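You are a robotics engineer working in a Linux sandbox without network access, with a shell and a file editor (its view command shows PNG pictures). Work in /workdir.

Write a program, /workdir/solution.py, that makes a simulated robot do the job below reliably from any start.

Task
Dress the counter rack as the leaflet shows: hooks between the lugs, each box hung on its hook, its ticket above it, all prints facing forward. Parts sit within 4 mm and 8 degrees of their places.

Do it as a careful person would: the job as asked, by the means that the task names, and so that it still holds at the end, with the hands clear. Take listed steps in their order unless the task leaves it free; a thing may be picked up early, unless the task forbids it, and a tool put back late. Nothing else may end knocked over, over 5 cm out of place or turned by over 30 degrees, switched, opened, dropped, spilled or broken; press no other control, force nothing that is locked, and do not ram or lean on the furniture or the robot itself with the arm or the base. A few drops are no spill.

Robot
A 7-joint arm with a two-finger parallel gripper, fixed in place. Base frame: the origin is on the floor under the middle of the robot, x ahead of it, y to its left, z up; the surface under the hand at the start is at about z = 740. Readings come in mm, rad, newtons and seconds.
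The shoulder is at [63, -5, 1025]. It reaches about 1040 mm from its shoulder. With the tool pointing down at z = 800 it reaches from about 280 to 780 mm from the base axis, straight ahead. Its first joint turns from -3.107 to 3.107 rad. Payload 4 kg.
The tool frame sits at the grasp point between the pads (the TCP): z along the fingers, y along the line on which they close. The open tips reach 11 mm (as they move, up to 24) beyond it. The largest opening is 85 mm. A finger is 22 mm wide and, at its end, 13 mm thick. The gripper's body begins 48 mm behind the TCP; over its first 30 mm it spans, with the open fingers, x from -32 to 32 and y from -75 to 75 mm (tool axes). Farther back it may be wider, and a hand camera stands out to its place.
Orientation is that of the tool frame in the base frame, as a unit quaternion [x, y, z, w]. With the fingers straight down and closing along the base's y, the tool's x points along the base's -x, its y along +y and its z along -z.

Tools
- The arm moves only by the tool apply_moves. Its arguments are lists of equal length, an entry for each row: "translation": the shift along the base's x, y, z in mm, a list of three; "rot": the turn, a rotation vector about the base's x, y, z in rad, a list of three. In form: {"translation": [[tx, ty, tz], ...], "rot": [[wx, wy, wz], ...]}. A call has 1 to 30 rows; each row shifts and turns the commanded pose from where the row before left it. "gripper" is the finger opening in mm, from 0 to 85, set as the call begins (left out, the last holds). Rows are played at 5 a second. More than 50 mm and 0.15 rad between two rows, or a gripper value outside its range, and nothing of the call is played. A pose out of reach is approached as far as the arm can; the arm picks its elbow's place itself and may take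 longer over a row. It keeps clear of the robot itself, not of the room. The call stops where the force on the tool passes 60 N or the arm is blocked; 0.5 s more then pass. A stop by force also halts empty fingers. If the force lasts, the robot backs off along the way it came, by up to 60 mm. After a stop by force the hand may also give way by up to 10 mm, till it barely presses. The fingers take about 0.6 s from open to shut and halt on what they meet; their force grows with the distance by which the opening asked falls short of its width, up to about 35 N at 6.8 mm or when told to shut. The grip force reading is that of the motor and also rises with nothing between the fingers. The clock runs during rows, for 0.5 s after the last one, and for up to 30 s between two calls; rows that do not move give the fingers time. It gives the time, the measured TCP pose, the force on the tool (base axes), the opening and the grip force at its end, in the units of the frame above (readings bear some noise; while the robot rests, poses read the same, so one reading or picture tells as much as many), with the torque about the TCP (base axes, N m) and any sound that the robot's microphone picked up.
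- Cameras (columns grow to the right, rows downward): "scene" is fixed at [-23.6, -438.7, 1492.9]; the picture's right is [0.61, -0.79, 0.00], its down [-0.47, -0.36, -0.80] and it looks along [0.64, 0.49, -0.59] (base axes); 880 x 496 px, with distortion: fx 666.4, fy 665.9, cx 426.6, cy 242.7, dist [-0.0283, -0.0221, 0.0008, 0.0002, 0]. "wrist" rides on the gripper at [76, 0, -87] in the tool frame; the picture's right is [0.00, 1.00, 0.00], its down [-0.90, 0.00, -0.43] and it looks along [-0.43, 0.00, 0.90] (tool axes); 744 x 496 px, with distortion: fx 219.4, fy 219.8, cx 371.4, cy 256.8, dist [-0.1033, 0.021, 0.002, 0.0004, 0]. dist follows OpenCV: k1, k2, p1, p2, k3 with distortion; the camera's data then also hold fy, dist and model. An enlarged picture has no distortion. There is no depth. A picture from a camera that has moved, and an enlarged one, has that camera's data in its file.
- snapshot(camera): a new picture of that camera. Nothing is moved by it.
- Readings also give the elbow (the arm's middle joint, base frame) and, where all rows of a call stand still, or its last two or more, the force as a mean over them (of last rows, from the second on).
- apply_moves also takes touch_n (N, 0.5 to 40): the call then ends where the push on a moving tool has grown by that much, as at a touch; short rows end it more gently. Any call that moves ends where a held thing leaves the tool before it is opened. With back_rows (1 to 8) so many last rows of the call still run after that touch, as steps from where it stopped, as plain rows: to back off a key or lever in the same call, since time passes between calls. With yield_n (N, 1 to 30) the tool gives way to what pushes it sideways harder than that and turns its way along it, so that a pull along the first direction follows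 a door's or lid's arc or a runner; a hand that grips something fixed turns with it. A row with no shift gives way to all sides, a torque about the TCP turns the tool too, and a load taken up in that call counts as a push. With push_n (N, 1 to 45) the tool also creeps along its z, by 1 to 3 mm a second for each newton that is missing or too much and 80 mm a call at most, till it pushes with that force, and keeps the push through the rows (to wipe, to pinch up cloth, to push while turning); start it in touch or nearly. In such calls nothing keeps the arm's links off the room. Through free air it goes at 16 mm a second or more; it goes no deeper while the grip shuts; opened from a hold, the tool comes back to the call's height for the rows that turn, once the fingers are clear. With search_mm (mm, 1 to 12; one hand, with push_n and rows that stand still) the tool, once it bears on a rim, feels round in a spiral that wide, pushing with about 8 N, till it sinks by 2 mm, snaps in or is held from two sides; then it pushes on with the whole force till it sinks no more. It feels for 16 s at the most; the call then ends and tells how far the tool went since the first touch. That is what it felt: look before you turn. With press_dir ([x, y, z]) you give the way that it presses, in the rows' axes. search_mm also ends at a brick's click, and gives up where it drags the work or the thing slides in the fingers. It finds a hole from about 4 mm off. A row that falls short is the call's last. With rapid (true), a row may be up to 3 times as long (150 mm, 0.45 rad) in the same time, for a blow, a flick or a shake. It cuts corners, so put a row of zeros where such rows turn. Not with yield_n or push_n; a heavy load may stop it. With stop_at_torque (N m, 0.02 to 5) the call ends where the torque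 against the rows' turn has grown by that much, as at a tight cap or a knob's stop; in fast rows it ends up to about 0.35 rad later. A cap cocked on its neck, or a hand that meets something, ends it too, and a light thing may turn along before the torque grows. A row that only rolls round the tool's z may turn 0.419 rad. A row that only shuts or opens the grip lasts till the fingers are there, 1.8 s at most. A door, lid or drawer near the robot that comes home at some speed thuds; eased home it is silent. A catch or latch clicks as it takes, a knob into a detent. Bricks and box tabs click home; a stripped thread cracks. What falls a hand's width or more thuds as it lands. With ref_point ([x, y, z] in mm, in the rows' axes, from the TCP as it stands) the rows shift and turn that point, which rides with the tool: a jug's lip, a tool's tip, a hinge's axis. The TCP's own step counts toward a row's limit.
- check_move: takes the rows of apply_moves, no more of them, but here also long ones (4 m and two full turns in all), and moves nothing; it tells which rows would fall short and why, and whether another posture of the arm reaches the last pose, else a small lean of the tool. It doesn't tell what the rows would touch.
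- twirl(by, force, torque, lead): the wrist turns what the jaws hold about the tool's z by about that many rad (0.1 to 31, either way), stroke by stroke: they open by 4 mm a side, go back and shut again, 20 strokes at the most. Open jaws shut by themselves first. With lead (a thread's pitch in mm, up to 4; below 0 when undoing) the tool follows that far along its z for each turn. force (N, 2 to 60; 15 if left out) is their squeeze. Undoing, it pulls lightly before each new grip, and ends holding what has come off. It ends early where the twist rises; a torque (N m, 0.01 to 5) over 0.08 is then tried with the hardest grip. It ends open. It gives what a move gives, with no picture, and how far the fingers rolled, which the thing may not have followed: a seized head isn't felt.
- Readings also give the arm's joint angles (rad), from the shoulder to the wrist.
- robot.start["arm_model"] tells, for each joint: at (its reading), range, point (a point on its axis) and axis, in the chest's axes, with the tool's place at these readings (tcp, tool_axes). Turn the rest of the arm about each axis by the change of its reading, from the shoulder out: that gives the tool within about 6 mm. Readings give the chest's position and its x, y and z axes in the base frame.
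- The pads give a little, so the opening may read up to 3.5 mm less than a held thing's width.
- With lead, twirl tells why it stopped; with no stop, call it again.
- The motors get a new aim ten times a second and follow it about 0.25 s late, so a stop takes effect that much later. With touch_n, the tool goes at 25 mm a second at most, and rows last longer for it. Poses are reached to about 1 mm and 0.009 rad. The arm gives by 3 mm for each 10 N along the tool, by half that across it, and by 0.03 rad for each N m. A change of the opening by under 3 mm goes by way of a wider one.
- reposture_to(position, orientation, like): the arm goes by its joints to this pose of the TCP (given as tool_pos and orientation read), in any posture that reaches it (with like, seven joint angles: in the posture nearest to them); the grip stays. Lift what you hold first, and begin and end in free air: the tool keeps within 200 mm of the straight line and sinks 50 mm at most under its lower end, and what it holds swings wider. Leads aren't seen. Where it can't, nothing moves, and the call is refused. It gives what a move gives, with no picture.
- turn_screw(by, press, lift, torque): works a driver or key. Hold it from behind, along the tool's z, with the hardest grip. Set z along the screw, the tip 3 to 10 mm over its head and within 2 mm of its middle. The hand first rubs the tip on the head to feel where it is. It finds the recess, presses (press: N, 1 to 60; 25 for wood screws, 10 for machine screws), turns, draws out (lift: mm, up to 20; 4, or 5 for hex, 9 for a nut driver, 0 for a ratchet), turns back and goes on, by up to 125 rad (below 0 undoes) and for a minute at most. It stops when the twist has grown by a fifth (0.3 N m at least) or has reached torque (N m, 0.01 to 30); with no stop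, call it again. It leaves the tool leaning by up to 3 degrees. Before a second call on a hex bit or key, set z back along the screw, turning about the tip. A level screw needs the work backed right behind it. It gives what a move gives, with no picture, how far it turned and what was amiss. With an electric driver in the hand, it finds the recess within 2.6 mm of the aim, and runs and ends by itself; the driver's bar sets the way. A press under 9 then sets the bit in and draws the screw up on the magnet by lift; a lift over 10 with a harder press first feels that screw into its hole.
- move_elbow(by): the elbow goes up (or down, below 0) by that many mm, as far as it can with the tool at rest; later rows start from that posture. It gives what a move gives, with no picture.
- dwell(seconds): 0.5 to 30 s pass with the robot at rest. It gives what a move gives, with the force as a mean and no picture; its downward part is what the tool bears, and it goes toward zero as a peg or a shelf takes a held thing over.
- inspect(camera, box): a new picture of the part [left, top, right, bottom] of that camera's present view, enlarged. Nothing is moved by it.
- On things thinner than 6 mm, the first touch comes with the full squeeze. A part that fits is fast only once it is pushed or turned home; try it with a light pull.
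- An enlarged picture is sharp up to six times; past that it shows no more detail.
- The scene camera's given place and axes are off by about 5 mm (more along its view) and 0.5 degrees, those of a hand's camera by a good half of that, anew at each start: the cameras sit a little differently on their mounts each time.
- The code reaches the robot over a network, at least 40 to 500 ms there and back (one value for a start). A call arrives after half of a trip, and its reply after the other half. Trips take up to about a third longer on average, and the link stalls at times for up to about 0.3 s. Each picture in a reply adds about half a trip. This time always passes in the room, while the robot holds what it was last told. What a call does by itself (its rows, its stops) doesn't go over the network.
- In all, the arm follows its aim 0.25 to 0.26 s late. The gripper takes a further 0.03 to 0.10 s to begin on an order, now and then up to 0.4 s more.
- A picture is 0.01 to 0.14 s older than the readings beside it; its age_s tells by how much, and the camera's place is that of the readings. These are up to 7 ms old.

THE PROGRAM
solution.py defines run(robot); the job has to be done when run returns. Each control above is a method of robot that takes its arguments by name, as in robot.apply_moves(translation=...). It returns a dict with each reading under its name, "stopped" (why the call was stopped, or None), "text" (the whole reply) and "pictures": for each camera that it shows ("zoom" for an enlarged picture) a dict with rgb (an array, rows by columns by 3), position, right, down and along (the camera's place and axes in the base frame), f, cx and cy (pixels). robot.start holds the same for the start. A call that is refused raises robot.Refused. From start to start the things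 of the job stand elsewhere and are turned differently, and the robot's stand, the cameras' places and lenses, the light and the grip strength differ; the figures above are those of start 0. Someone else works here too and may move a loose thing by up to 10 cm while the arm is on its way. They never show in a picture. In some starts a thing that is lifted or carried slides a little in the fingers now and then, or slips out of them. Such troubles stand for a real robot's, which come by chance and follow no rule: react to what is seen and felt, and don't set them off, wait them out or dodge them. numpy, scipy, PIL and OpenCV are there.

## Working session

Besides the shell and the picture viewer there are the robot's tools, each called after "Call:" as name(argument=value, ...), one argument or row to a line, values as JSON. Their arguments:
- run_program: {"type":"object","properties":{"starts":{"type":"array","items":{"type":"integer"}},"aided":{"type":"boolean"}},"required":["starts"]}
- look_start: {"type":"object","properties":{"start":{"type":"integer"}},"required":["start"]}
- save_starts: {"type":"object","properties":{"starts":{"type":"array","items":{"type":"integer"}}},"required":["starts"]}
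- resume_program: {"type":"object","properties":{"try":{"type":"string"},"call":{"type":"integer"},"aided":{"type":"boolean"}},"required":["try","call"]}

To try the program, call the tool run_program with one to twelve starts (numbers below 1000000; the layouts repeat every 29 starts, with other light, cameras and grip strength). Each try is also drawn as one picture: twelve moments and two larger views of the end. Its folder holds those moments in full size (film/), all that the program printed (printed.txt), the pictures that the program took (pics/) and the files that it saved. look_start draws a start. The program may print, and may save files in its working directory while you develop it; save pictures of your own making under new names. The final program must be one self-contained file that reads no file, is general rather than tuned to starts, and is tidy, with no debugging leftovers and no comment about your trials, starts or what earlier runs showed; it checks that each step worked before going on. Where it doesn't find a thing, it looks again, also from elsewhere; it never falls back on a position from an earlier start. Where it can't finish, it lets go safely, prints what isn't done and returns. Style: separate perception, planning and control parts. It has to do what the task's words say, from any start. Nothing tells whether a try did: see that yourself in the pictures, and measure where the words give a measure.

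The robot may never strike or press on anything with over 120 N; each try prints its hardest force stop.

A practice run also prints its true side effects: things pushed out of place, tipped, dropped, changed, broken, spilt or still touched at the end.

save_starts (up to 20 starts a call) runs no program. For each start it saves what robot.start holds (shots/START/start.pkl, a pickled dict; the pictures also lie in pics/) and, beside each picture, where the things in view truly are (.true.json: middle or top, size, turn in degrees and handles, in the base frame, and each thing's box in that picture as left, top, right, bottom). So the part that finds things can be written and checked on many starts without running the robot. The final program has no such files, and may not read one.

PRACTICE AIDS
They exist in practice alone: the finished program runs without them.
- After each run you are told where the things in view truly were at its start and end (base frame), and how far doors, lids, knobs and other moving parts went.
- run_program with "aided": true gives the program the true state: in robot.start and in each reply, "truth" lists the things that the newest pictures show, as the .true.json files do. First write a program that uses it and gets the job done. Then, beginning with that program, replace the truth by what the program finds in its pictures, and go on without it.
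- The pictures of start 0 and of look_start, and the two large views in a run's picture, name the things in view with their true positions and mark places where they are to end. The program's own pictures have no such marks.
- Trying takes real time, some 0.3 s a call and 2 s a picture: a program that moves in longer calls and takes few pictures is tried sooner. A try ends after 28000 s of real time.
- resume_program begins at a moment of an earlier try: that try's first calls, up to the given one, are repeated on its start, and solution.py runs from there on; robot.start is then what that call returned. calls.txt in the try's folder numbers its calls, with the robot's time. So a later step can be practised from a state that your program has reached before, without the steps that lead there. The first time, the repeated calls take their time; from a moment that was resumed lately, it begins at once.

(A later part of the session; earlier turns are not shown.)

Call:
run_program(
  starts=[62,63,64,65],
  aided=false,
)

```text
start 62: the program ran to its end; ended at 830 s after 381 calls; force stops 0; side effects: none; picture: runs/039_start62/film.png
truly, at the start (base frame, mm): display hook middle [610.0, -492.0, 787.0], turned 163.0 degrees; crayon box middle [101.0, -448.0, 797.0], turned -171.0 degrees; hook ticket middle [27.0, -693.0, 770.0], turned -171.0 degrees; display hook middle [559.0, -477.0, 787.0], turned 163.0 degrees; chalk box middle [419.0, -471.0, 793.0], turned -118.0 degrees; hook ticket middle [32.0, -726.0, 770.0], turned -171.0 degrees; display hook middle [507.0, -461.0, 787.0], turned 163.0 degrees; paper clip box middle [210.0, -461.0, 784.0], turned 158.0 degrees; hook ticket middle [21.0, -655.0, 770.0], turned -171.0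 degrees; counter rack middle [295.0, -619.0, 835.0], turned -180.0 degrees; hook holder middle [553.0, -495.0, 768.0], turned 163.0 degrees
truly, at the end (base frame, mm): display hook middle [206.0, -609.0, 915.0], turned -180.0 degrees; crayon box middle [386.0, -604.0, 849.0], turned -180.0 degrees; hook ticket middle [385.0, -638.0, 954.0], turned -180.0 degrees; display hook middle [296.0, -609.0, 915.0], turned 180.0 degrees; chalk box middle [296.0, -604.0, 853.0], turned -180.0 degrees; hook ticket middle [295.0, -638.0, 954.0], turned 180.0 degrees; display hook middle [386.0, -609.0, 915.0], turned -180.0 degrees; paper clip box middle [206.0, -603.0, 862.0], turned 180.0 degrees; hook ticket middle [205.0, -638.0, 954.0], turned -180.0 degrees; counter rack middle [295.0, -618.0, 835.0], turned -180.0 degrees; hook holder middle [553.0, -494.0, 768.0], turned 163.0 degrees
The rack is dressed.

start 63: the program ran to its end; ended at 785 s after 378 calls; force stops 0; side effects: none; picture: runs/039_start63/film.png
truly, at the start (base frame, mm): display hook middle [547.0, 314.0, 787.0], turned -61.0 degrees; crayon box middle [578.0, -262.0, 797.0], turned 163.0 degrees; hook ticket middle [723.0, -285.0, 770.0], turned -87.0 degrees; display hook middle [574.0, 267.0, 787.0], turned -61.0 degrees; chalk box middle [489.0, 2.0, 793.0], turned 165.0 degrees; hook ticket middle [756.0, -283.0, 770.0], turned -87.0 degrees; display hook middle [600.0, 219.0, 787.0], turned -61.0 degrees; paper clip box middle [518.0, -91.0, 784.0], turned -68.0 degrees; hook ticket middle [684.0, -286.0, 770.0], turned -87.0 degrees; pen carton middle [465.0, -495.0, 748.0], turned -6.0 degrees
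truly, at the end (base frame, mm): display hook middle [659.0, 85.0, 915.0], turned -90.0 degrees; crayon box middle [656.0, 85.0, 849.0], turned -90.0 degrees; hook ticket middle [689.0, 86.0, 954.0], turned -90.0 degrees; display hook middle [659.0, -5.0, 915.0], turned -90.0 degrees; chalk box middle [653.0, -5.0, 853.0], turned -90.0 degrees; hook ticket middle [688.0, -5.0, 954.0], turned -90.0 degrees; display hook middle [659.0, -94.0, 915.0], turned -90.0 degrees; paper clip box middle [654.0, -94.0, 862.0], turned -90.0 degrees; hook ticket middle [688.0, -94.0, 954.0], turned -90.0 degrees; counter rack middle [668.0, -5.0, 835.0], turned -90.0 degrees
The rack is dressed.

start 64: the program ran to its end; ended at 805 s after 395 calls; force stops 0; side effects: none; picture: runs/039_start64/film.png
truly, at the start (base frame, mm): display hook middle [261.0, 400.0, 787.0], turned -45.0 degrees; crayon box middle [566.0, 78.0, 797.0], turned -29.0 degrees; hook ticket middle [730.0, 85.0, 770.0], turned -35.0 degrees; display hook middle [299.0, 362.0, 787.0], turned -45.0 degrees; chalk box middle [374.0, 266.0, 793.0], turned 56.0 degrees; hook ticket middle [750.0, 112.0, 770.0], turned -35.0 degrees; display hook middle [337.0, 324.0, 787.0], turned -45.0 degrees; paper clip box middle [464.0, 222.0, 784.0], turned 176.0 degrees; hook ticket middle [708.0, 53.0, 770.0], turned -35.0 degrees; number two tile middle [108.0, 500.0, 776.0], turned -45.0 degrees; hook holder middle [312.0, 376.0, 768.0], turned -45.0 degrees; number five tile middle [71.0, 537.0, 776.0], turned -45.0 degrees; number one tile middle [141.0, 569.0, 776.0], turned -45.0 degrees; number three tile middle [35.0, 573.0, 776.0], turned -45.0 degrees; number nine tile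 middle [104.0, 606.0, 776.0], turned -45.0 degrees; tile holder middle [78.0, 581.0, 750.0], turned -45.0 degrees
truly, at the end (base frame, mm): display hook middle [576.0, 286.0, 915.0], turned -45.0 degrees; crayon box middle [509.0, 347.0, 849.0], turned -45.0 degrees; hook ticket middle [532.0, 371.0, 954.0], turned -45.0 degrees; display hook middle [639.0, 222.0, 915.0], turned -45.0 degrees; chalk box middle [572.0, 283.0, 853.0], turned -45.0 degrees; hook ticket middle [596.0, 307.0, 954.0], turned -45.0 degrees; display hook middle [512.0, 350.0, 915.0], turned -45.0 degrees; paper clip box middle [636.0, 219.0, 862.0], turned -45.0 degrees; hook ticket middle [660.0, 243.0, 954.0], turned -45.0 degrees; counter rack middle [582.0, 292.0, 835.0], turned -45.0 degrees; hook holder middle [312.0, 376.0, 768.0], turned -45.0 degrees
The rack is dressed.

start 65: the program ran to its end; ended at 872 s after 407 calls; force stops 0; side effects: none; picture: runs/039_start65/film.png
truly, at the start (base frame, mm): display hook middle [496.0, 515.0, 787.0], turned -124.0 degrees; crayon box middle [504.0, 40.0, 797.0], turned 135.0 degrees; hook ticket middle [625.0, -77.0, 770.0], turned -119.0 degrees; display hook middle [466.0, 470.0, 787.0], turned -124.0 degrees; chalk box middle [444.0, 215.0, 793.0], turned -77.0 degrees; hook ticket middle [654.0, -94.0, 770.0], turned -119.0 degrees; display hook middle [436.0, 425.0, 787.0], turned -124.0 degrees; paper clip box middle [407.0, 104.0, 784.0], turned -93.0 degrees; hook ticket middle [591.0, -58.0, 770.0], turned -119.0 degrees; pen carton middle [415.0, -295.0, 748.0], turned -6.0 degrees; ticket holder middle [624.0, -76.0, 749.0], turned -119.0 degrees
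truly, at the end (base frame, mm): display hook middle [609.0, 105.0, 915.0], turned -90.0 degrees; crayon box middle [604.0, 284.0, 849.0], turned -90.0 degrees; hook ticket middle [638.0, 285.0, 954.0], turned -90.0 degrees; display hook middle [609.0, 195.0, 915.0], turned -90.0 degrees; chalk box middle [605.0, 195.0, 853.0], turned -90.0 degrees; hook ticket middle [639.0, 195.0, 954.0], turned -89.0 degrees; display hook middle [609.0, 284.0, 915.0], turned -90.0 degrees; paper clip box middle [606.0, 105.0, 862.0], turned -91.0 degrees; hook ticket middle [638.0, 105.0, 954.0], turned -90.0 degrees; counter rack middle [619.0, 195.0, 835.0], turned -90.0 degrees; hook holder middle [485.0, 458.0, 768.0], turned -124.0 degrees
The rack is dressed.
```

```bash
cd /workdir && cat > tmp/ends.py <<'E'
import cv2,numpy as np,sys,glob
rows=[]
for d in sorted(glob.glob(f'runs/{sys.argv[1]}_start*')):
    f=sorted(glob.glob(d+'/film/*.png')); film=cv2.imread(d+'/film.png')
    a=[cv2.resize(cv2.imread(x),(520,293)) for x in (f[0],f[-1])]+[cv2.resize(film[600:,660:1260],(440,293))]
    r=np.hstack(a); cv2.putText(r,d[-7:],(5,20),0,0.7,(0,0,255),2); rows.append(r)
cv2.imwrite('tmp/m.jpg',np.vstack(rows),[1,88])
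E
python3 tmp/ends.py 039
```

```text
(no output)
```

View /workdir/tmp/m.jpg

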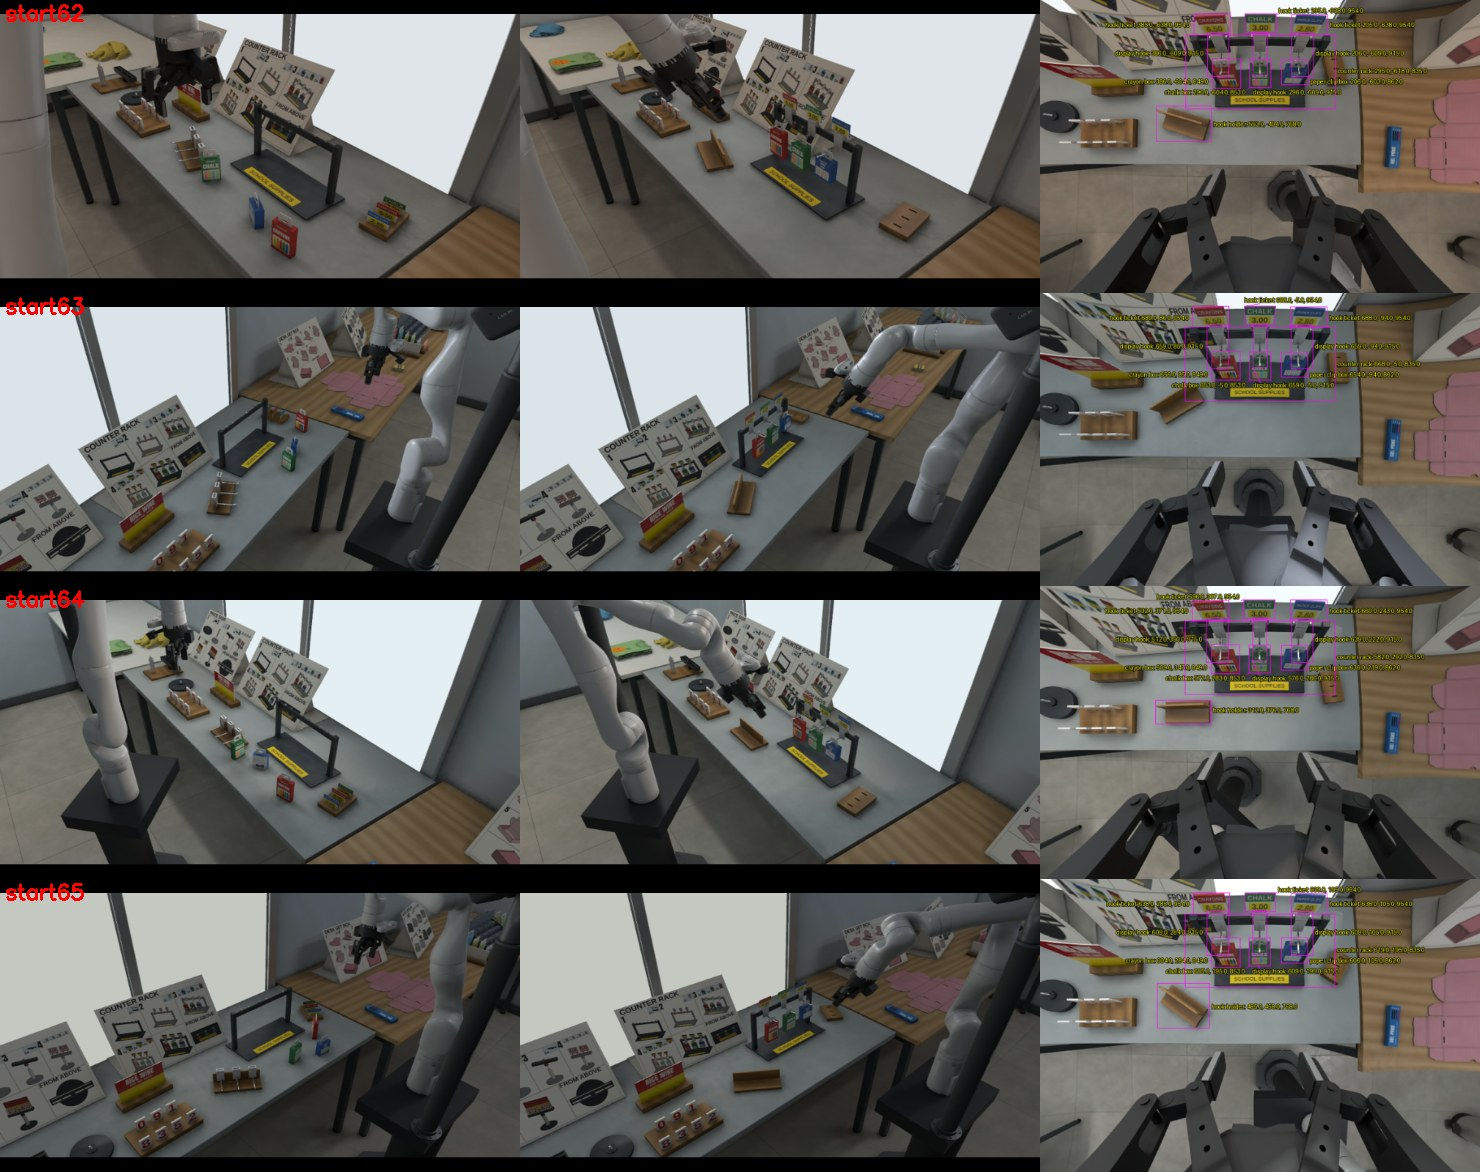

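Call:
run_program(
  starts=[68,69,71,74],
  aided=false,
)

```text
start 68: the program ran to its end; ended at 789 s after 398 calls; force stops 0; side effects: none; picture: runs/040_start68/film.png
truly, at the start (base frame, mm): display hook middle [281.0, 282.0, 787.0], turned -49.0 degrees; crayon box middle [526.0, 97.0, 797.0], turned -24.0 degrees; hook ticket middle [720.0, 43.0, 770.0], turned -19.0 degrees; display hook middle [316.0, 241.0, 787.0], turned -49.0 degrees; chalk box middle [505.0, 200.0, 793.0], turned -26.0 degrees; hook ticket middle [731.0, 75.0, 770.0], turned -19.0 degrees; display hook middle [352.0, 200.0, 787.0], turned -49.0 degrees; paper clip box middle [413.0, 133.0, 784.0], turned -33.0 degrees; hook ticket middle [708.0, 7.0, 770.0], turned -19.0 degrees; ticket holder middle [720.0, 42.0, 749.0], turned -19.0 degrees; hook holder middle [331.0, 254.0, 768.0], turned -49.0 degrees; counter rack middle [582.0, 292.0, 835.0], turned -45.0 degrees
truly, at the end (base frame, mm): display hook middle [512.0, 349.0, 915.0], turned -45.0 degrees; crayon box middle [508.0, 345.0, 849.0], turned -45.0 degrees; hook ticket middle [533.0, 370.0, 954.0], turned -45.0 degrees; display hook middle [576.0, 285.0, 915.0], turned -45.0 degrees; chalk box middle [573.0, 281.0, 853.0], turned -45.0 degrees; hook ticket middle [597.0, 305.0, 954.0], turned -45.0 degrees; display hook middle [640.0, 221.0, 915.0], turned -45.0 degrees; paper clip box middle [636.0, 218.0, 862.0], turned -45.0 degrees; hook ticket middle [661.0, 242.0, 954.0], turned -45.0 degrees; hook holder middle [330.0, 253.0, 768.0], turned -49.0 degrees; counter rack middle [582.0, 292.0, 835.0], turned -45.0 degrees
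The rack is dressed.

start 69: the program ran to its end; ended at 803 s after 394 calls; force stops 0; side effects: none; picture: runs/040_start69/film.png
truly, at the start (base frame, mm): display hook middle [574.0, 342.0, 787.0], turned -109.0 degrees; crayon box middle [550.0, -146.0, 797.0], turned -35.0 degrees; hook ticket middle [663.0, -231.0, 770.0], turned -73.0 degrees; display hook middle [556.0, 291.0, 787.0], turned -109.0 degrees; chalk box middle [499.0, 96.0, 793.0], turned -42.0 degrees; hook ticket middle [695.0, -221.0, 770.0], turned -73.0 degrees; display hook middle [538.0, 240.0, 787.0], turned -109.0 degrees; paper clip box middle [496.0, -17.0, 784.0], turned -113.0 degrees; hook ticket middle [626.0, -242.0, 770.0], turned -73.0 degrees; ticket holder middle [662.0, -231.0, 749.0], turned -73.0 degrees; pen carton middle [465.0, -495.0, 748.0], turned -6.0 degrees; counter rack middle [669.0, -5.0, 835.0], turned -90.0 degrees
truly, at the end (base frame, mm): display hook middle [659.0, -95.0, 915.0], turned -90.0 degrees; crayon box middle [656.0, 85.0, 849.0], turned -90.0 degrees; hook ticket middle [688.0, 86.0, 954.0], turned -90.0 degrees; display hook middle [659.0, -5.0, 915.0], turned -90.0 degrees; chalk box middle [655.0, -5.0, 853.0], turned -89.0 degrees; hook ticket middle [689.0, -5.0, 954.0], turned -90.0 degrees; display hook middle [659.0, 85.0, 915.0], turned -90.0 degrees; paper clip box middle [655.0, -95.0, 862.0], turned -90.0 degrees; hook ticket middle [689.0, -95.0, 954.0], turned -90.0 degrees; counter rack middle [669.0, -5.0, 835.0], turned -90.0 degrees
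The rack is dressed.

start 71: the program ran to its end; ended at 760 s after 378 calls; force stops 0; side effects: none; picture: runs/040_start71/film.png
truly, at the start (base frame, mm): display hook middle [88.0, 584.0, 787.0], turned -38.0 degrees; crayon box middle [395.0, 251.0, 797.0], turned -16.0 degrees; hook ticket middle [589.0, 257.0, 770.0], turned -67.0 degrees; display hook middle [130.0, 550.0, 787.0], turned -38.0 degrees; chalk box middle [244.0, 353.0, 793.0], turned -23.0 degrees; hook ticket middle [619.0, 270.0, 770.0], turned -67.0 degrees; display hook middle [172.0, 517.0, 787.0], turned -38.0 degrees; paper clip box middle [315.0, 311.0, 784.0], turned -10.0 degrees; hook ticket middle [553.0, 242.0, 770.0], turned -67.0 degrees; hook holder middle [142.0, 565.0, 768.0], turned -38.0 degrees; number two tile middle [-69.0, 677.0, 776.0], turned -45.0 degrees; number five tile middle [-105.0, 713.0, 776.0], turned -45.0 degrees; number one tile middle [-36.0, 746.0, 776.0], turned -45.0 degrees; counter rack middle [406.0, 469.0, 835.0], turned -45.0 degrees
truly, at the end (base frame, mm): display hook middle [335.0, 526.0, 915.0], turned -45.0 degrees; crayon box middle [332.0, 523.0, 849.0], turned -45.0 degrees; hook ticket middle [356.0, 547.0, 954.0], turned -46.0 degrees; display hook middle [399.0, 462.0, 915.0], turned -45.0 degrees; chalk box middle [396.0, 460.0, 853.0], turned -44.0 degrees; hook ticket middle [419.0, 484.0, 954.0], turned -45.0 degrees; display hook middle [463.0, 398.0, 915.0], turned -45.0 degrees; paper clip box middle [461.0, 396.0, 862.0], turned -45.0 degrees; hook ticket middle [484.0, 419.0, 954.0], turned -45.0 degrees; counter rack middle [406.0, 469.0, 835.0], turned -45.0 degrees; hook holder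 middle [143.0, 566.0, 768.0], turned -38.0 degrees
The rack is dressed.

start 74: the program ran to its end; ended at 878 s after 425 calls; force stops 0; side effects: none; picture: runs/040_start74/film.png
truly, at the start (base frame, mm): display hook middle [480.0, 433.0, 787.0], turned -105.0 degrees; crayon box middle [436.0, -4.0, 797.0], turned -75.0 degrees; hook ticket middle [739.0, -122.0, 770.0], turned -120.0 degrees; display hook middle [466.0, 380.0, 787.0], turned -105.0 degrees; chalk box middle [467.0, 248.0, 793.0], turned -142.0 degrees; hook ticket middle [768.0, -139.0, 770.0], turned -120.0 degrees; display hook middle [452.0, 328.0, 787.0], turned -105.0 degrees; paper clip box middle [483.0, 80.0, 784.0], turned -84.0 degrees; hook ticket middle [706.0, -103.0, 770.0], turned -120.0 degrees; ticket holder middle [738.0, -122.0, 749.0], turned -120.0 degrees; pen carton middle [465.0, -345.0, 748.0], turned -6.0 degrees; counter rack middle [668.0, 145.0, 835.0], turned -90.0 degrees
truly, at the end (base frame, mm): display hook middle [659.0, 54.0, 915.0], turned -90.0 degrees; crayon box middle [656.0, 236.0, 849.0], turned -90.0 degrees; hook ticket middle [689.0, 236.0, 954.0], turned -90.0 degrees; display hook middle [659.0, 146.0, 915.0], turned -90.0 degrees; chalk box middle [655.0, 146.0, 853.0], turned -90.0 degrees; hook ticket middle [688.0, 145.0, 954.0], turned -90.0 degrees; display hook middle [659.0, 236.0, 915.0], turned -90.0 degrees; paper clip box middle [655.0, 54.0, 862.0], turned -91.0 degrees; hook ticket middle [688.0, 54.0, 954.0], turned -90.0 degrees; counter rack middle [668.0, 145.0, 835.0], turned -90.0 degrees; hook holder middle [483.0, 376.0, 768.0], turned -106.0 degrees
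The rack is dressed.
```

```bash
cd /workdir && python3 tmp/ends.py 040
```

```text
(no output)
```

View /workdir/tmp/m.jpg

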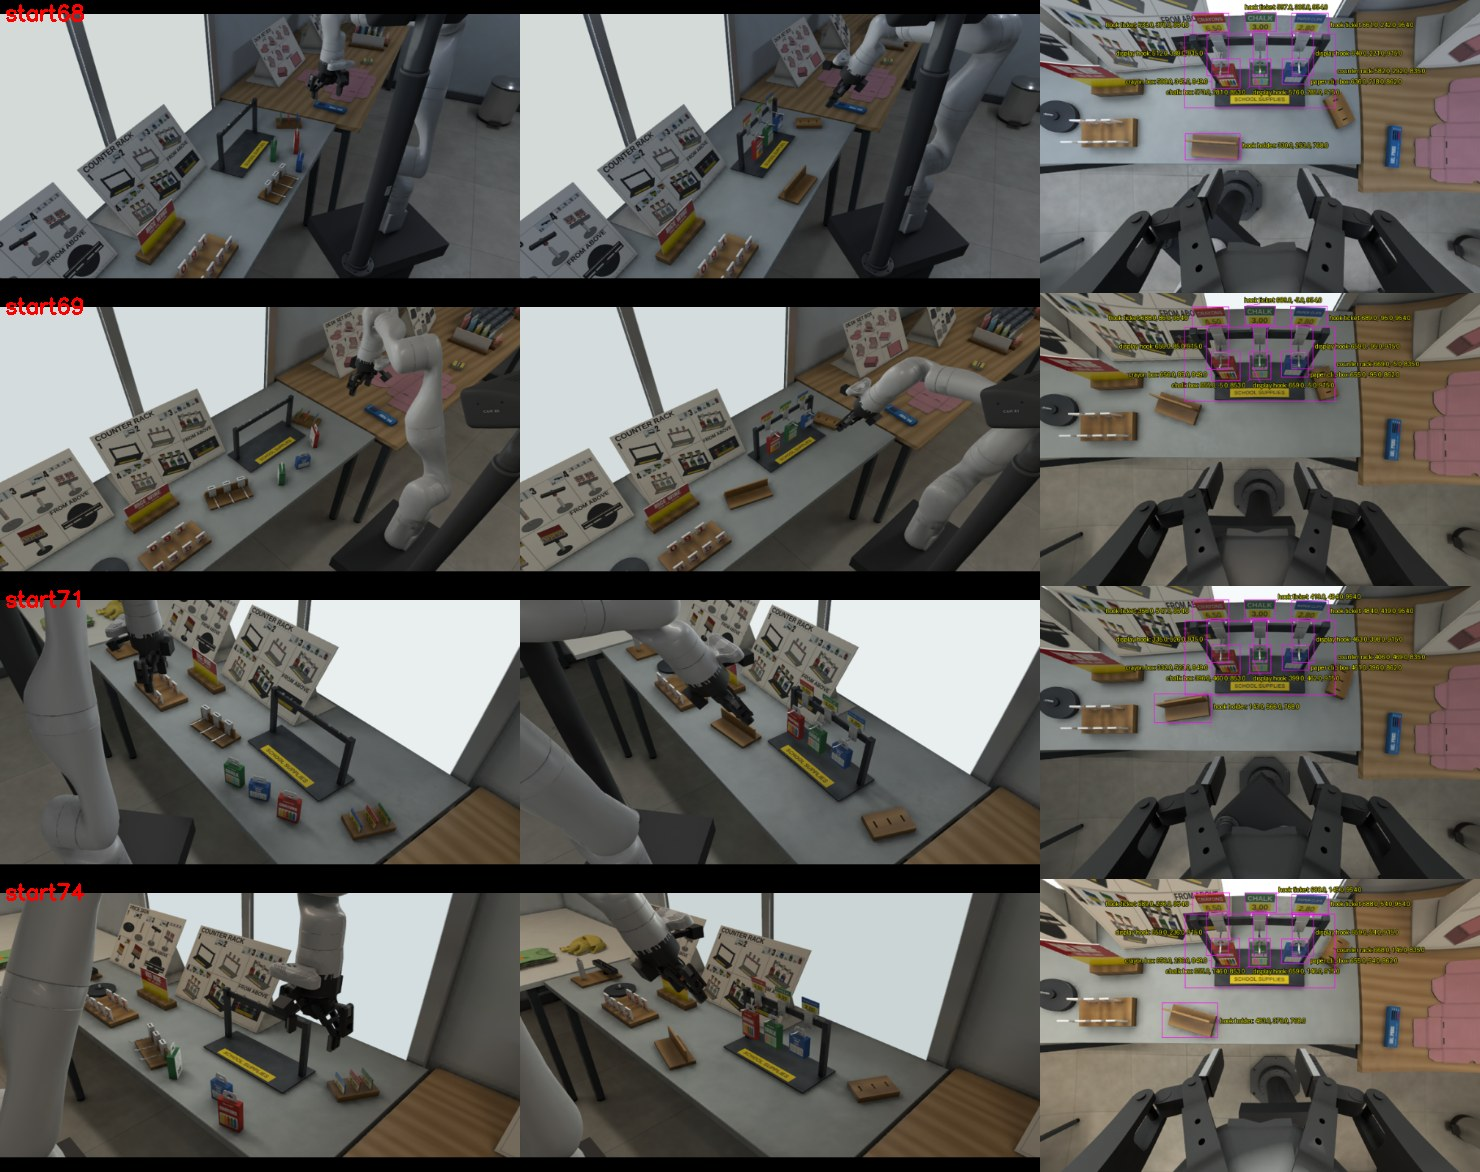

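Call:
run_program(
  starts=[75,76,77,78],
  aided=false,
)

```text
start 75: the program ran to its end; ended at 795 s after 417 calls; force stops 0; side effects: none; picture: runs/041_start75/film.png
truly, at the start (base frame, mm): display hook middle [539.0, 478.0, 787.0], turned -69.0 degrees; crayon box middle [528.0, 14.0, 797.0], turned -94.0 degrees; hook ticket middle [680.0, -113.0, 770.0], turned -101.0 degrees; display hook middle [559.0, 428.0, 787.0], turned -69.0 degrees; chalk box middle [545.0, 288.0, 793.0], turned -98.0 degrees; hook ticket middle [713.0, -120.0, 770.0], turned -101.0 degrees; display hook middle [578.0, 377.0, 787.0], turned -69.0 degrees; paper clip box middle [538.0, 157.0, 784.0], turned -58.0 degrees; hook ticket middle [643.0, -106.0, 770.0], turned -101.0 degrees; ticket holder middle [679.0, -113.0, 749.0], turned -101.0 degrees; counter rack middle [668.0, 145.0, 835.0], turned -90.0 degrees; pen carton middle [465.0, -345.0, 748.0], turned -6.0 degrees
truly, at the end (base frame, mm): display hook middle [659.0, 236.0, 915.0], turned -90.0 degrees; crayon box middle [655.0, 236.0, 849.0], turned -90.0 degrees; hook ticket middle [688.0, 236.0, 954.0], turned -90.0 degrees; display hook middle [659.0, 146.0, 915.0], turned -90.0 degrees; chalk box middle [655.0, 146.0, 853.0], turned -90.0 degrees; hook ticket middle [688.0, 146.0, 954.0], turned -90.0 degrees; display hook middle [659.0, 55.0, 915.0], turned -90.0 degrees; paper clip box middle [654.0, 55.0, 862.0], turned -90.0 degrees; hook ticket middle [688.0, 56.0, 954.0], turned -90.0 degrees; counter rack middle [668.0, 145.0, 835.0], turned -90.0 degrees
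The rack is dressed.

start 76: the program ran to its end; ended at 1291 s after 570 calls; force stops 0; side effects: none; picture: runs/041_start76/film.png
truly, at the start (base frame, mm): display hook middle [283.0, 431.0, 787.0], turned -84.0 degrees; crayon box middle [558.0, 33.0, 797.0], turned -65.0 degrees; hook ticket middle [742.0, 51.0, 770.0], turned -27.0 degrees; display hook middle [288.0, 377.0, 787.0], turned -84.0 degrees; chalk box middle [406.0, 172.0, 793.0], turned -71.0 degrees; hook ticket middle [758.0, 81.0, 770.0], turned -27.0 degrees; display hook middle [294.0, 324.0, 787.0], turned -84.0 degrees; paper clip box middle [493.0, 168.0, 784.0], turned -43.0 degrees; hook ticket middle [725.0, 17.0, 770.0], turned -27.0 degrees; hook holder middle [307.0, 379.0, 768.0], turned -84.0 degrees; number two tile middle [108.0, 500.0, 776.0], turned -45.0 degrees; counter rack middle [582.0, 292.0, 835.0], turned -45.0 degrees; number one tile middle [141.0, 569.0, 776.0], turned -45.0 degrees; number five tile middle [71.0, 537.0, 776.0], turned -45.0 degrees; rice wine card middle [221.0, 680.0, 805.0], turned -45.0 degrees; number nine tile middle [104.0, 606.0, 776.0], turned -45.0 degrees
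truly, at the end (base frame, mm): display hook middle [640.0, 221.0, 915.0], turned -45.0 degrees; crayon box middle [509.0, 346.0, 849.0], turned -45.0 degrees; hook ticket middle [533.0, 370.0, 954.0], turned -45.0 degrees; display hook middle [576.0, 285.0, 915.0], turned -45.0 degrees; chalk box middle [573.0, 282.0, 853.0], turned -45.0 degrees; hook ticket middle [597.0, 306.0, 954.0], turned -45.0 degrees; display hook middle [512.0, 349.0, 915.0], turned -45.0 degrees; paper clip box middle [636.0, 217.0, 862.0], turned -45.0 degrees; hook ticket middle [661.0, 242.0, 954.0], turned -45.0 degrees; counter rack middle [582.0, 292.0, 835.0], turned -45.0 degrees; hook holder middle [306.0, 379.0, 768.0], turned -84.0 degrees
Looking again: a part slipped from the fingers
Looking again: a part slipped from the fingers
The rack is dressed.

start 77: the program ran to its end; ended at 869 s after 424 calls; force stops 0; side effects: none; picture: runs/041_start77/film.png
truly, at the start (base frame, mm): display hook middle [179.0, 451.0, 787.0], turned -48.0 degrees; crayon box middle [510.0, 179.0, 797.0], turned -10.0 degrees; hook ticket middle [617.0, 109.0, 770.0], turned -39.0 degrees; display hook middle [215.0, 411.0, 787.0], turned -48.0 degrees; chalk box middle [442.0, 261.0, 793.0], turned 58.0 degrees; hook ticket middle [638.0, 135.0, 770.0], turned -39.0 degrees; display hook middle [251.0, 371.0, 787.0], turned -48.0 degrees; paper clip box middle [386.0, 194.0, 784.0], turned -66.0 degrees; hook ticket middle [593.0, 79.0, 770.0], turned -39.0 degrees; hook holder middle [230.0, 424.0, 768.0], turned -48.0 degrees; counter rack middle [512.0, 363.0, 835.0], turned -45.0 degrees
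truly, at the end (base frame, mm): display hook middle [569.0, 292.0, 915.0], turned -45.0 degrees; crayon box middle [439.0, 417.0, 849.0], turned -45.0 degrees; hook ticket middle [462.0, 440.0, 954.0], turned -45.0 degrees; display hook middle [506.0, 356.0, 915.0], turned -45.0 degrees; chalk box middle [502.0, 353.0, 853.0], turned -45.0 degrees; hook ticket middle [527.0, 376.0, 954.0], turned -45.0 degrees; display hook middle [442.0, 419.0, 915.0], turned -45.0 degrees; paper clip box middle [566.0, 289.0, 862.0], turned -45.0 degrees; hook ticket middle [590.0, 313.0, 954.0], turned -45.0 degrees; counter rack middle [512.0, 363.0, 835.0], turned -45.0 degrees; hook holder middle [229.0, 424.0, 768.0], turned -47.0 degrees; ticket holder middle [617.0, 108.0, 749.0], turned -38.0 degrees
The rack is dressed.

start 78: the program ran to its end; ended at 982 s after 393 calls; force stops 0; side effects: none; picture: runs/041_start78/film.png
truly, at the start (base frame, mm): display hook middle [170.0, 482.0, 787.0], turned -38.0 degrees; crayon box middle [456.0, 117.0, 797.0], turned -23.0 degrees; hook ticket middle [643.0, 134.0, 770.0], turned -60.0 degrees; display hook middle [212.0, 448.0, 787.0], turned -38.0 degrees; chalk box middle [389.0, 252.0, 793.0], turned -65.0 degrees; hook ticket middle [672.0, 151.0, 770.0], turned -60.0 degrees; display hook middle [255.0, 415.0, 787.0], turned -38.0 degrees; paper clip box middle [480.0, 203.0, 784.0], turned -94.0 degrees; hook ticket middle [610.0, 115.0, 770.0], turned -60.0 degrees; counter rack middle [512.0, 363.0, 835.0], turned -45.0 degrees; ticket holder middle [642.0, 133.0, 749.0], turned -60.0 degrees; hook holder middle [224.0, 463.0, 768.0], turned -38.0 degrees
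truly, at the end (base frame, mm): display hook middle [506.0, 356.0, 915.0], turned -45.0 degrees; crayon box middle [440.0, 417.0, 849.0], turned -45.0 degrees; hook ticket middle [463.0, 440.0, 954.0], turned -45.0 degrees; display hook middle [569.0, 292.0, 915.0], turned -45.0 degrees; chalk box middle [502.0, 352.0, 853.0], turned -45.0 degrees; hook ticket middle [527.0, 376.0, 954.0], turned -43.0 degrees; display hook middle [442.0, 419.0, 915.0], turned -45.0 degrees; paper clip box middle [566.0, 289.0, 862.0], turned -45.0 degrees; hook ticket middle [590.0, 313.0, 954.0], turned -45.0 degrees; counter rack middle [512.0, 363.0, 835.0], turned -45.0 degrees; hook holder middle [224.0, 463.0, 768.0], turned -38.0 degrees; ticket holder middle [643.0, 133.0, 749.0], turned -60.0 degrees
The rack is dressed.
```

```bash
cd /workdir && python3 tmp/ends.py 041; cmp solution.py runs/041_start78/solution.py && echo same
```

```text
same
```

View /workdir/tmp/m.jpg

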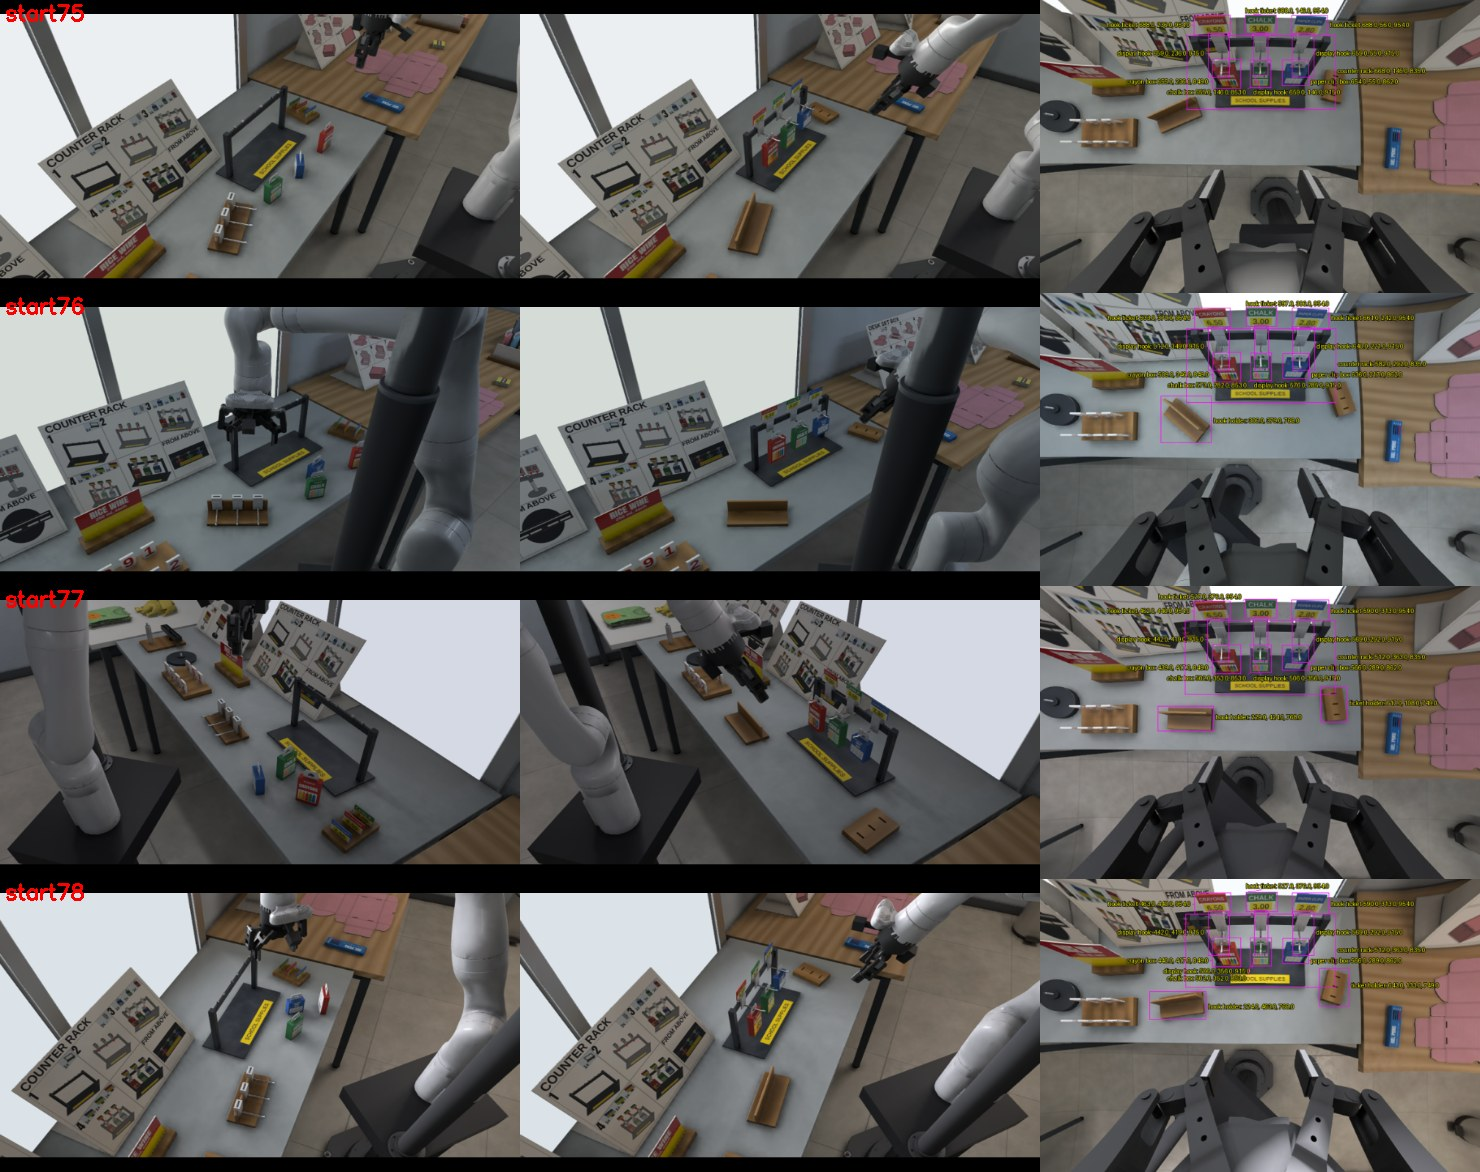

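View /workdir/runs/041_start76/film.png

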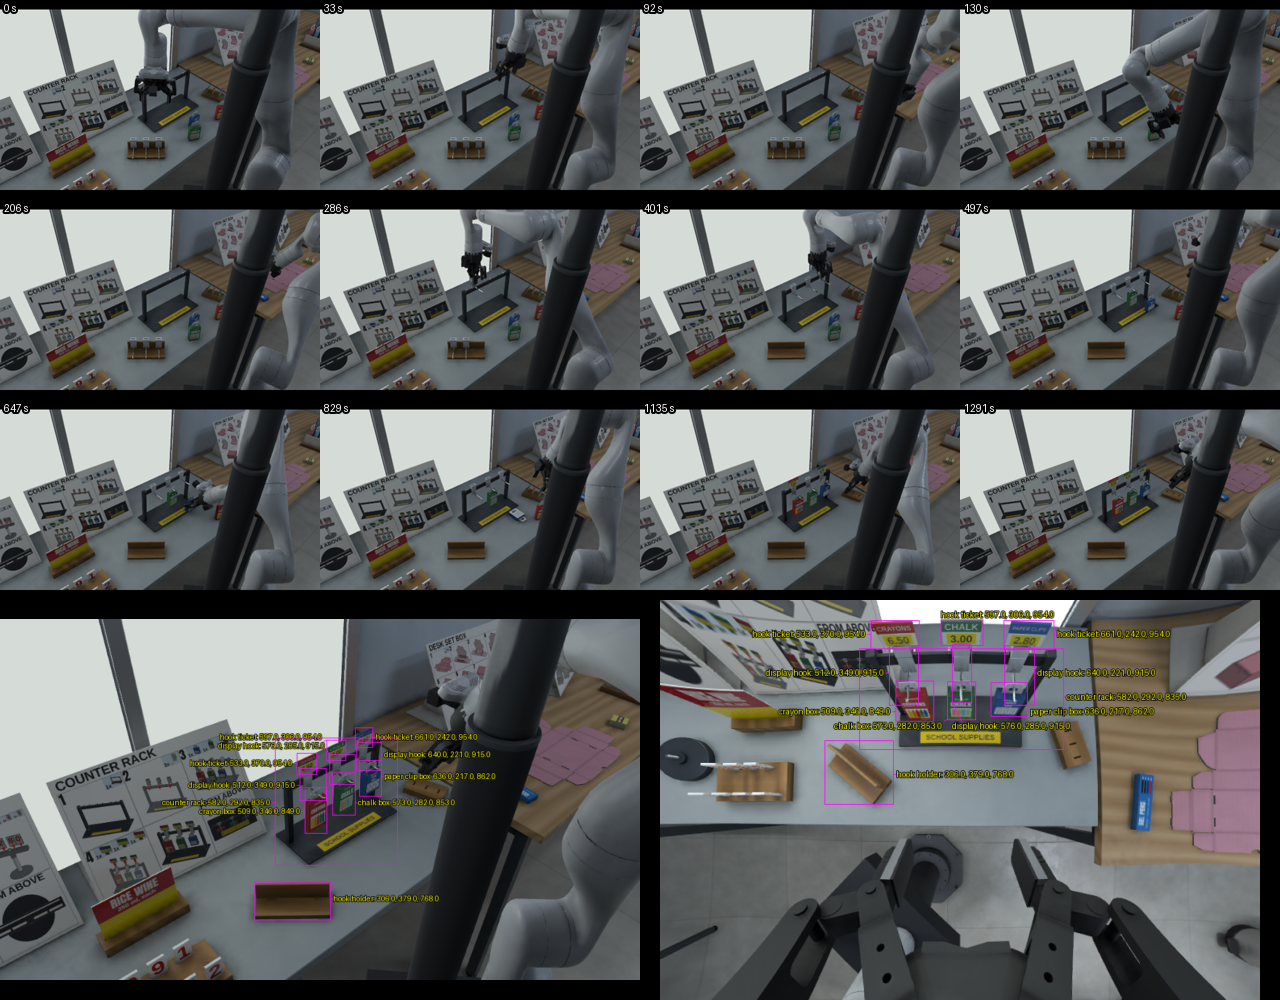

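```bash
cd /workdir && python3 - <<'E'
import numpy as np
# rack x,y,yaw ; then (x,y,yaw) of hook, box, ticket for each seat, as reported at the end of each try
D={62:[(295,-618,180),(386,-609,180),(386,-604,180),(385,-638,180),(296,-609,180),(296,-604,180),(295,-638,180),(206,-609,180),(206,-603,180),(205,-638,180)],
63:[(668,-5,-90),(659,85,-90),(656,85,-90),(689,86,-90),(659,-5,-90),(653,-5,-90),(688,-5,-90),(659,-94,-90),(654,-94,-90),(688,-94,-90)],
64:[(582,292,-45),(512,350,-45),(509,347,-45),(532,371,-45),(576,286,-45),(572,283,-45),(596,307,-45),(639,222,-45),(636,219,-45),(660,243,-45)],
65:[(619,195,-90),(609,284,-90),(604,284,-90),(638,285,-90),(609,195,-90),(605,195,-90),(639,195,-89),(609,105,-90),(606,105,-91),(638,105,-90)],
68:[(582,292,-45),(512,349,-45),(508,345,-45),(533,370,-45),(576,285,-45),(573,281,-45),(597,305,-45),(640,221,-45),(636,218,-45),(661,242,-45)],
69:[(669,-5,-90),(659,85,-90),(656,85,-90),(688,86,-90),(659,-5,-90),(655,-5,-89),(689,-5,-90),(659,-95,-90),(655,-95,-90),(689,-95,-90)],
71:[(406,469,-45),(335,526,-45),(332,523,-45),(356,547,-46),(399,462,-45),(396,460,-44),(419,484,-45),(463,398,-45),(461,396,-45),(484,419,-45)],
74:[(668,145,-90),(659,236,-90),(656,236,-90),(689,236,-90),(659,146,-90),(655,146,-90),(688,145,-90),(659,54,-90),(655,54,-91),(688,54,-90)],
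75:[(668,145,-90),(659,236,-90),(655,236,-90),(688,236,-90),(659,146,-90),(655,146,-90),(688,146,-90),(659,55,-90),(654,55,-90),(688,56,-90)],
76:[(582,292,-45),(512,349,-45),(509,346,-45),(533,370,-45),(576,285,-45),(573,282,-45),(597,306,-45),(640,221,-45),(636,217,-45),(661,242,-45)],
77:[(512,363,-45),(442,419,-45),(439,417,-45),(462,440,-45),(506,356,-45),(502,353,-45),(527,376,-45),(569,292,-45),(566,289,-45),(590,313,-45)],
78:[(512,363,-45),(442,419,-45),(440,417,-45),(463,440,-45),(506,356,-45),(502,352,-45),(527,376,-43),(569,292,-45),(566,289,-45),(590,313,-45)]}
nom={0:-31.3,1:-36.5,2:0.0}
for n,d in D.items():
    x,y,a=d[0]; a=np.radians(a); R=np.array([[np.cos(a),np.sin(a)],[-np.sin(a),np.cos(a)]]); off=[];turn=[]
    for i,(px,py,pa) in enumerate(d[1:]):
        p=R@(px-x,py-y)+(0,-22.5); off.append(np.hypot(p[0]-(i//3-1)*90,p[1]-nom[i%3])); turn.append(abs(pa-d[0][2]))
    print(n,'worst offset %.1f mm, worst turn %d deg'%(max(off),max(turn)))
E
cmp solution.py tmp/final_038.py && echo unchanged; grep -n "open(\|DEV\|truth" solution.py | head -3
```

```text
62 worst offset 2.5 mm, worst turn 0 deg
63 worst offset 2.7 mm, worst turn 0 deg
64 worst offset 2.3 mm, worst turn 0 deg
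65 worst offset 3.5 mm, worst turn 1 deg
68 worst offset 3.0 mm, worst turn 0 deg
69 worst offset 3.6 mm, worst turn 1 deg
71 worst offset 3.0 mm, worst turn 1 deg
74 worst offset 2.7 mm, worst turn 1 deg
75 worst offset 2.7 mm, worst turn 0 deg
76 worst offset 2.3 mm, worst turn 0 deg
77 worst offset 3.4 mm, worst turn 0 deg
78 worst offset 3.0 mm, worst turn 2 deg
unchanged
```

```bash
cd /workdir && python3 - <<'E'
import numpy as np
D={62:[(295,-618,180),(386,-609),(386,-604),(385,-638),(296,-609),(296,-604),(295,-638),(206,-609),(206,-603),(205,-638)],
63:[(668,-5,-90),(659,85),(656,85),(689,86),(659,-5),(653,-5),(688,-5),(659,-94),(654,-94),(688,-94)],
64:[(582,292,-45),(512,350),(509,347),(532,371),(576,286),(572,283),(596,307),(639,222),(636,219),(660,243)],
65:[(619,195,-90),(609,284),(604,284),(638,285),(609,195),(605,195),(639,195),(609,105),(606,105),(638,105)],
68:[(582,292,-45),(512,349),(508,345),(533,370),(576,285),(573,281),(597,305),(640,221),(636,218),(661,242)],
69:[(669,-5,-90),(659,85),(656,85),(688,86),(659,-5),(655,-5),(689,-5),(659,-95),(655,-95),(689,-95)],
71:[(406,469,-45),(335,526),(332,523),(356,547),(399,462),(396,460),(419,484),(463,398),(461,396),(484,419)],
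74:[(668,145,-90),(659,236),(656,236),(689,236),(659,146),(655,146),(688,145),(659,54),(655,54),(688,54)],
75:[(668,145,-90),(659,236),(655,236),(688,236),(659,146),(655,146),(688,146),(659,55),(654,55),(688,56)],
76:[(582,292,-45),(512,349),(509,346),(533,370),(576,285),(573,282),(597,306),(640,221),(636,217),(661,242)],
77:[(512,363,-45),(442,419),(439,417),(462,440),(506,356),(502,353),(527,376),(569,292),(566,289),(590,313)],
78:[(512,363,-45),(442,419),(440,417),(463,440),(506,356),(502,352),(527,376),(569,292),(566,289),(590,313)]}
P=[]
for n,d in D.items():
    x,y,a=d[0]; a=np.radians(a); R=np.array([[np.cos(a),np.sin(a)],[-np.sin(a),np.cos(a)]])
    P.append([R@(px-x,py-y)+(-(i//3-1)*90,-22.5) for i,(px,py) in enumerate(d[1:])])
P=np.array(P).reshape(-1,3,2)
for k,name in enumerate(('hook','box','ticket')): print(name,'mean',P[:,k].mean(0).round(1),'sd',P[:,k].std(0).round(2),'min',P[:,k].min(0).round(1),'max',P[:,k].max(0).round(1))
E
```

```text
hook mean [  0.  -31.9] sd [0.71 0.47] min [ -1.  -32.5] max [  1.2 -31. ]
box mean [ -0.  -36.2] sd [0.71 0.8 ] min [ -1.  -37.5] max [  1.4 -34.5]
ticket mean [ 0.  -2.5] sd [0.81 0.48] min [-1.4 -3.5] max [ 1.4 -1.5]
```

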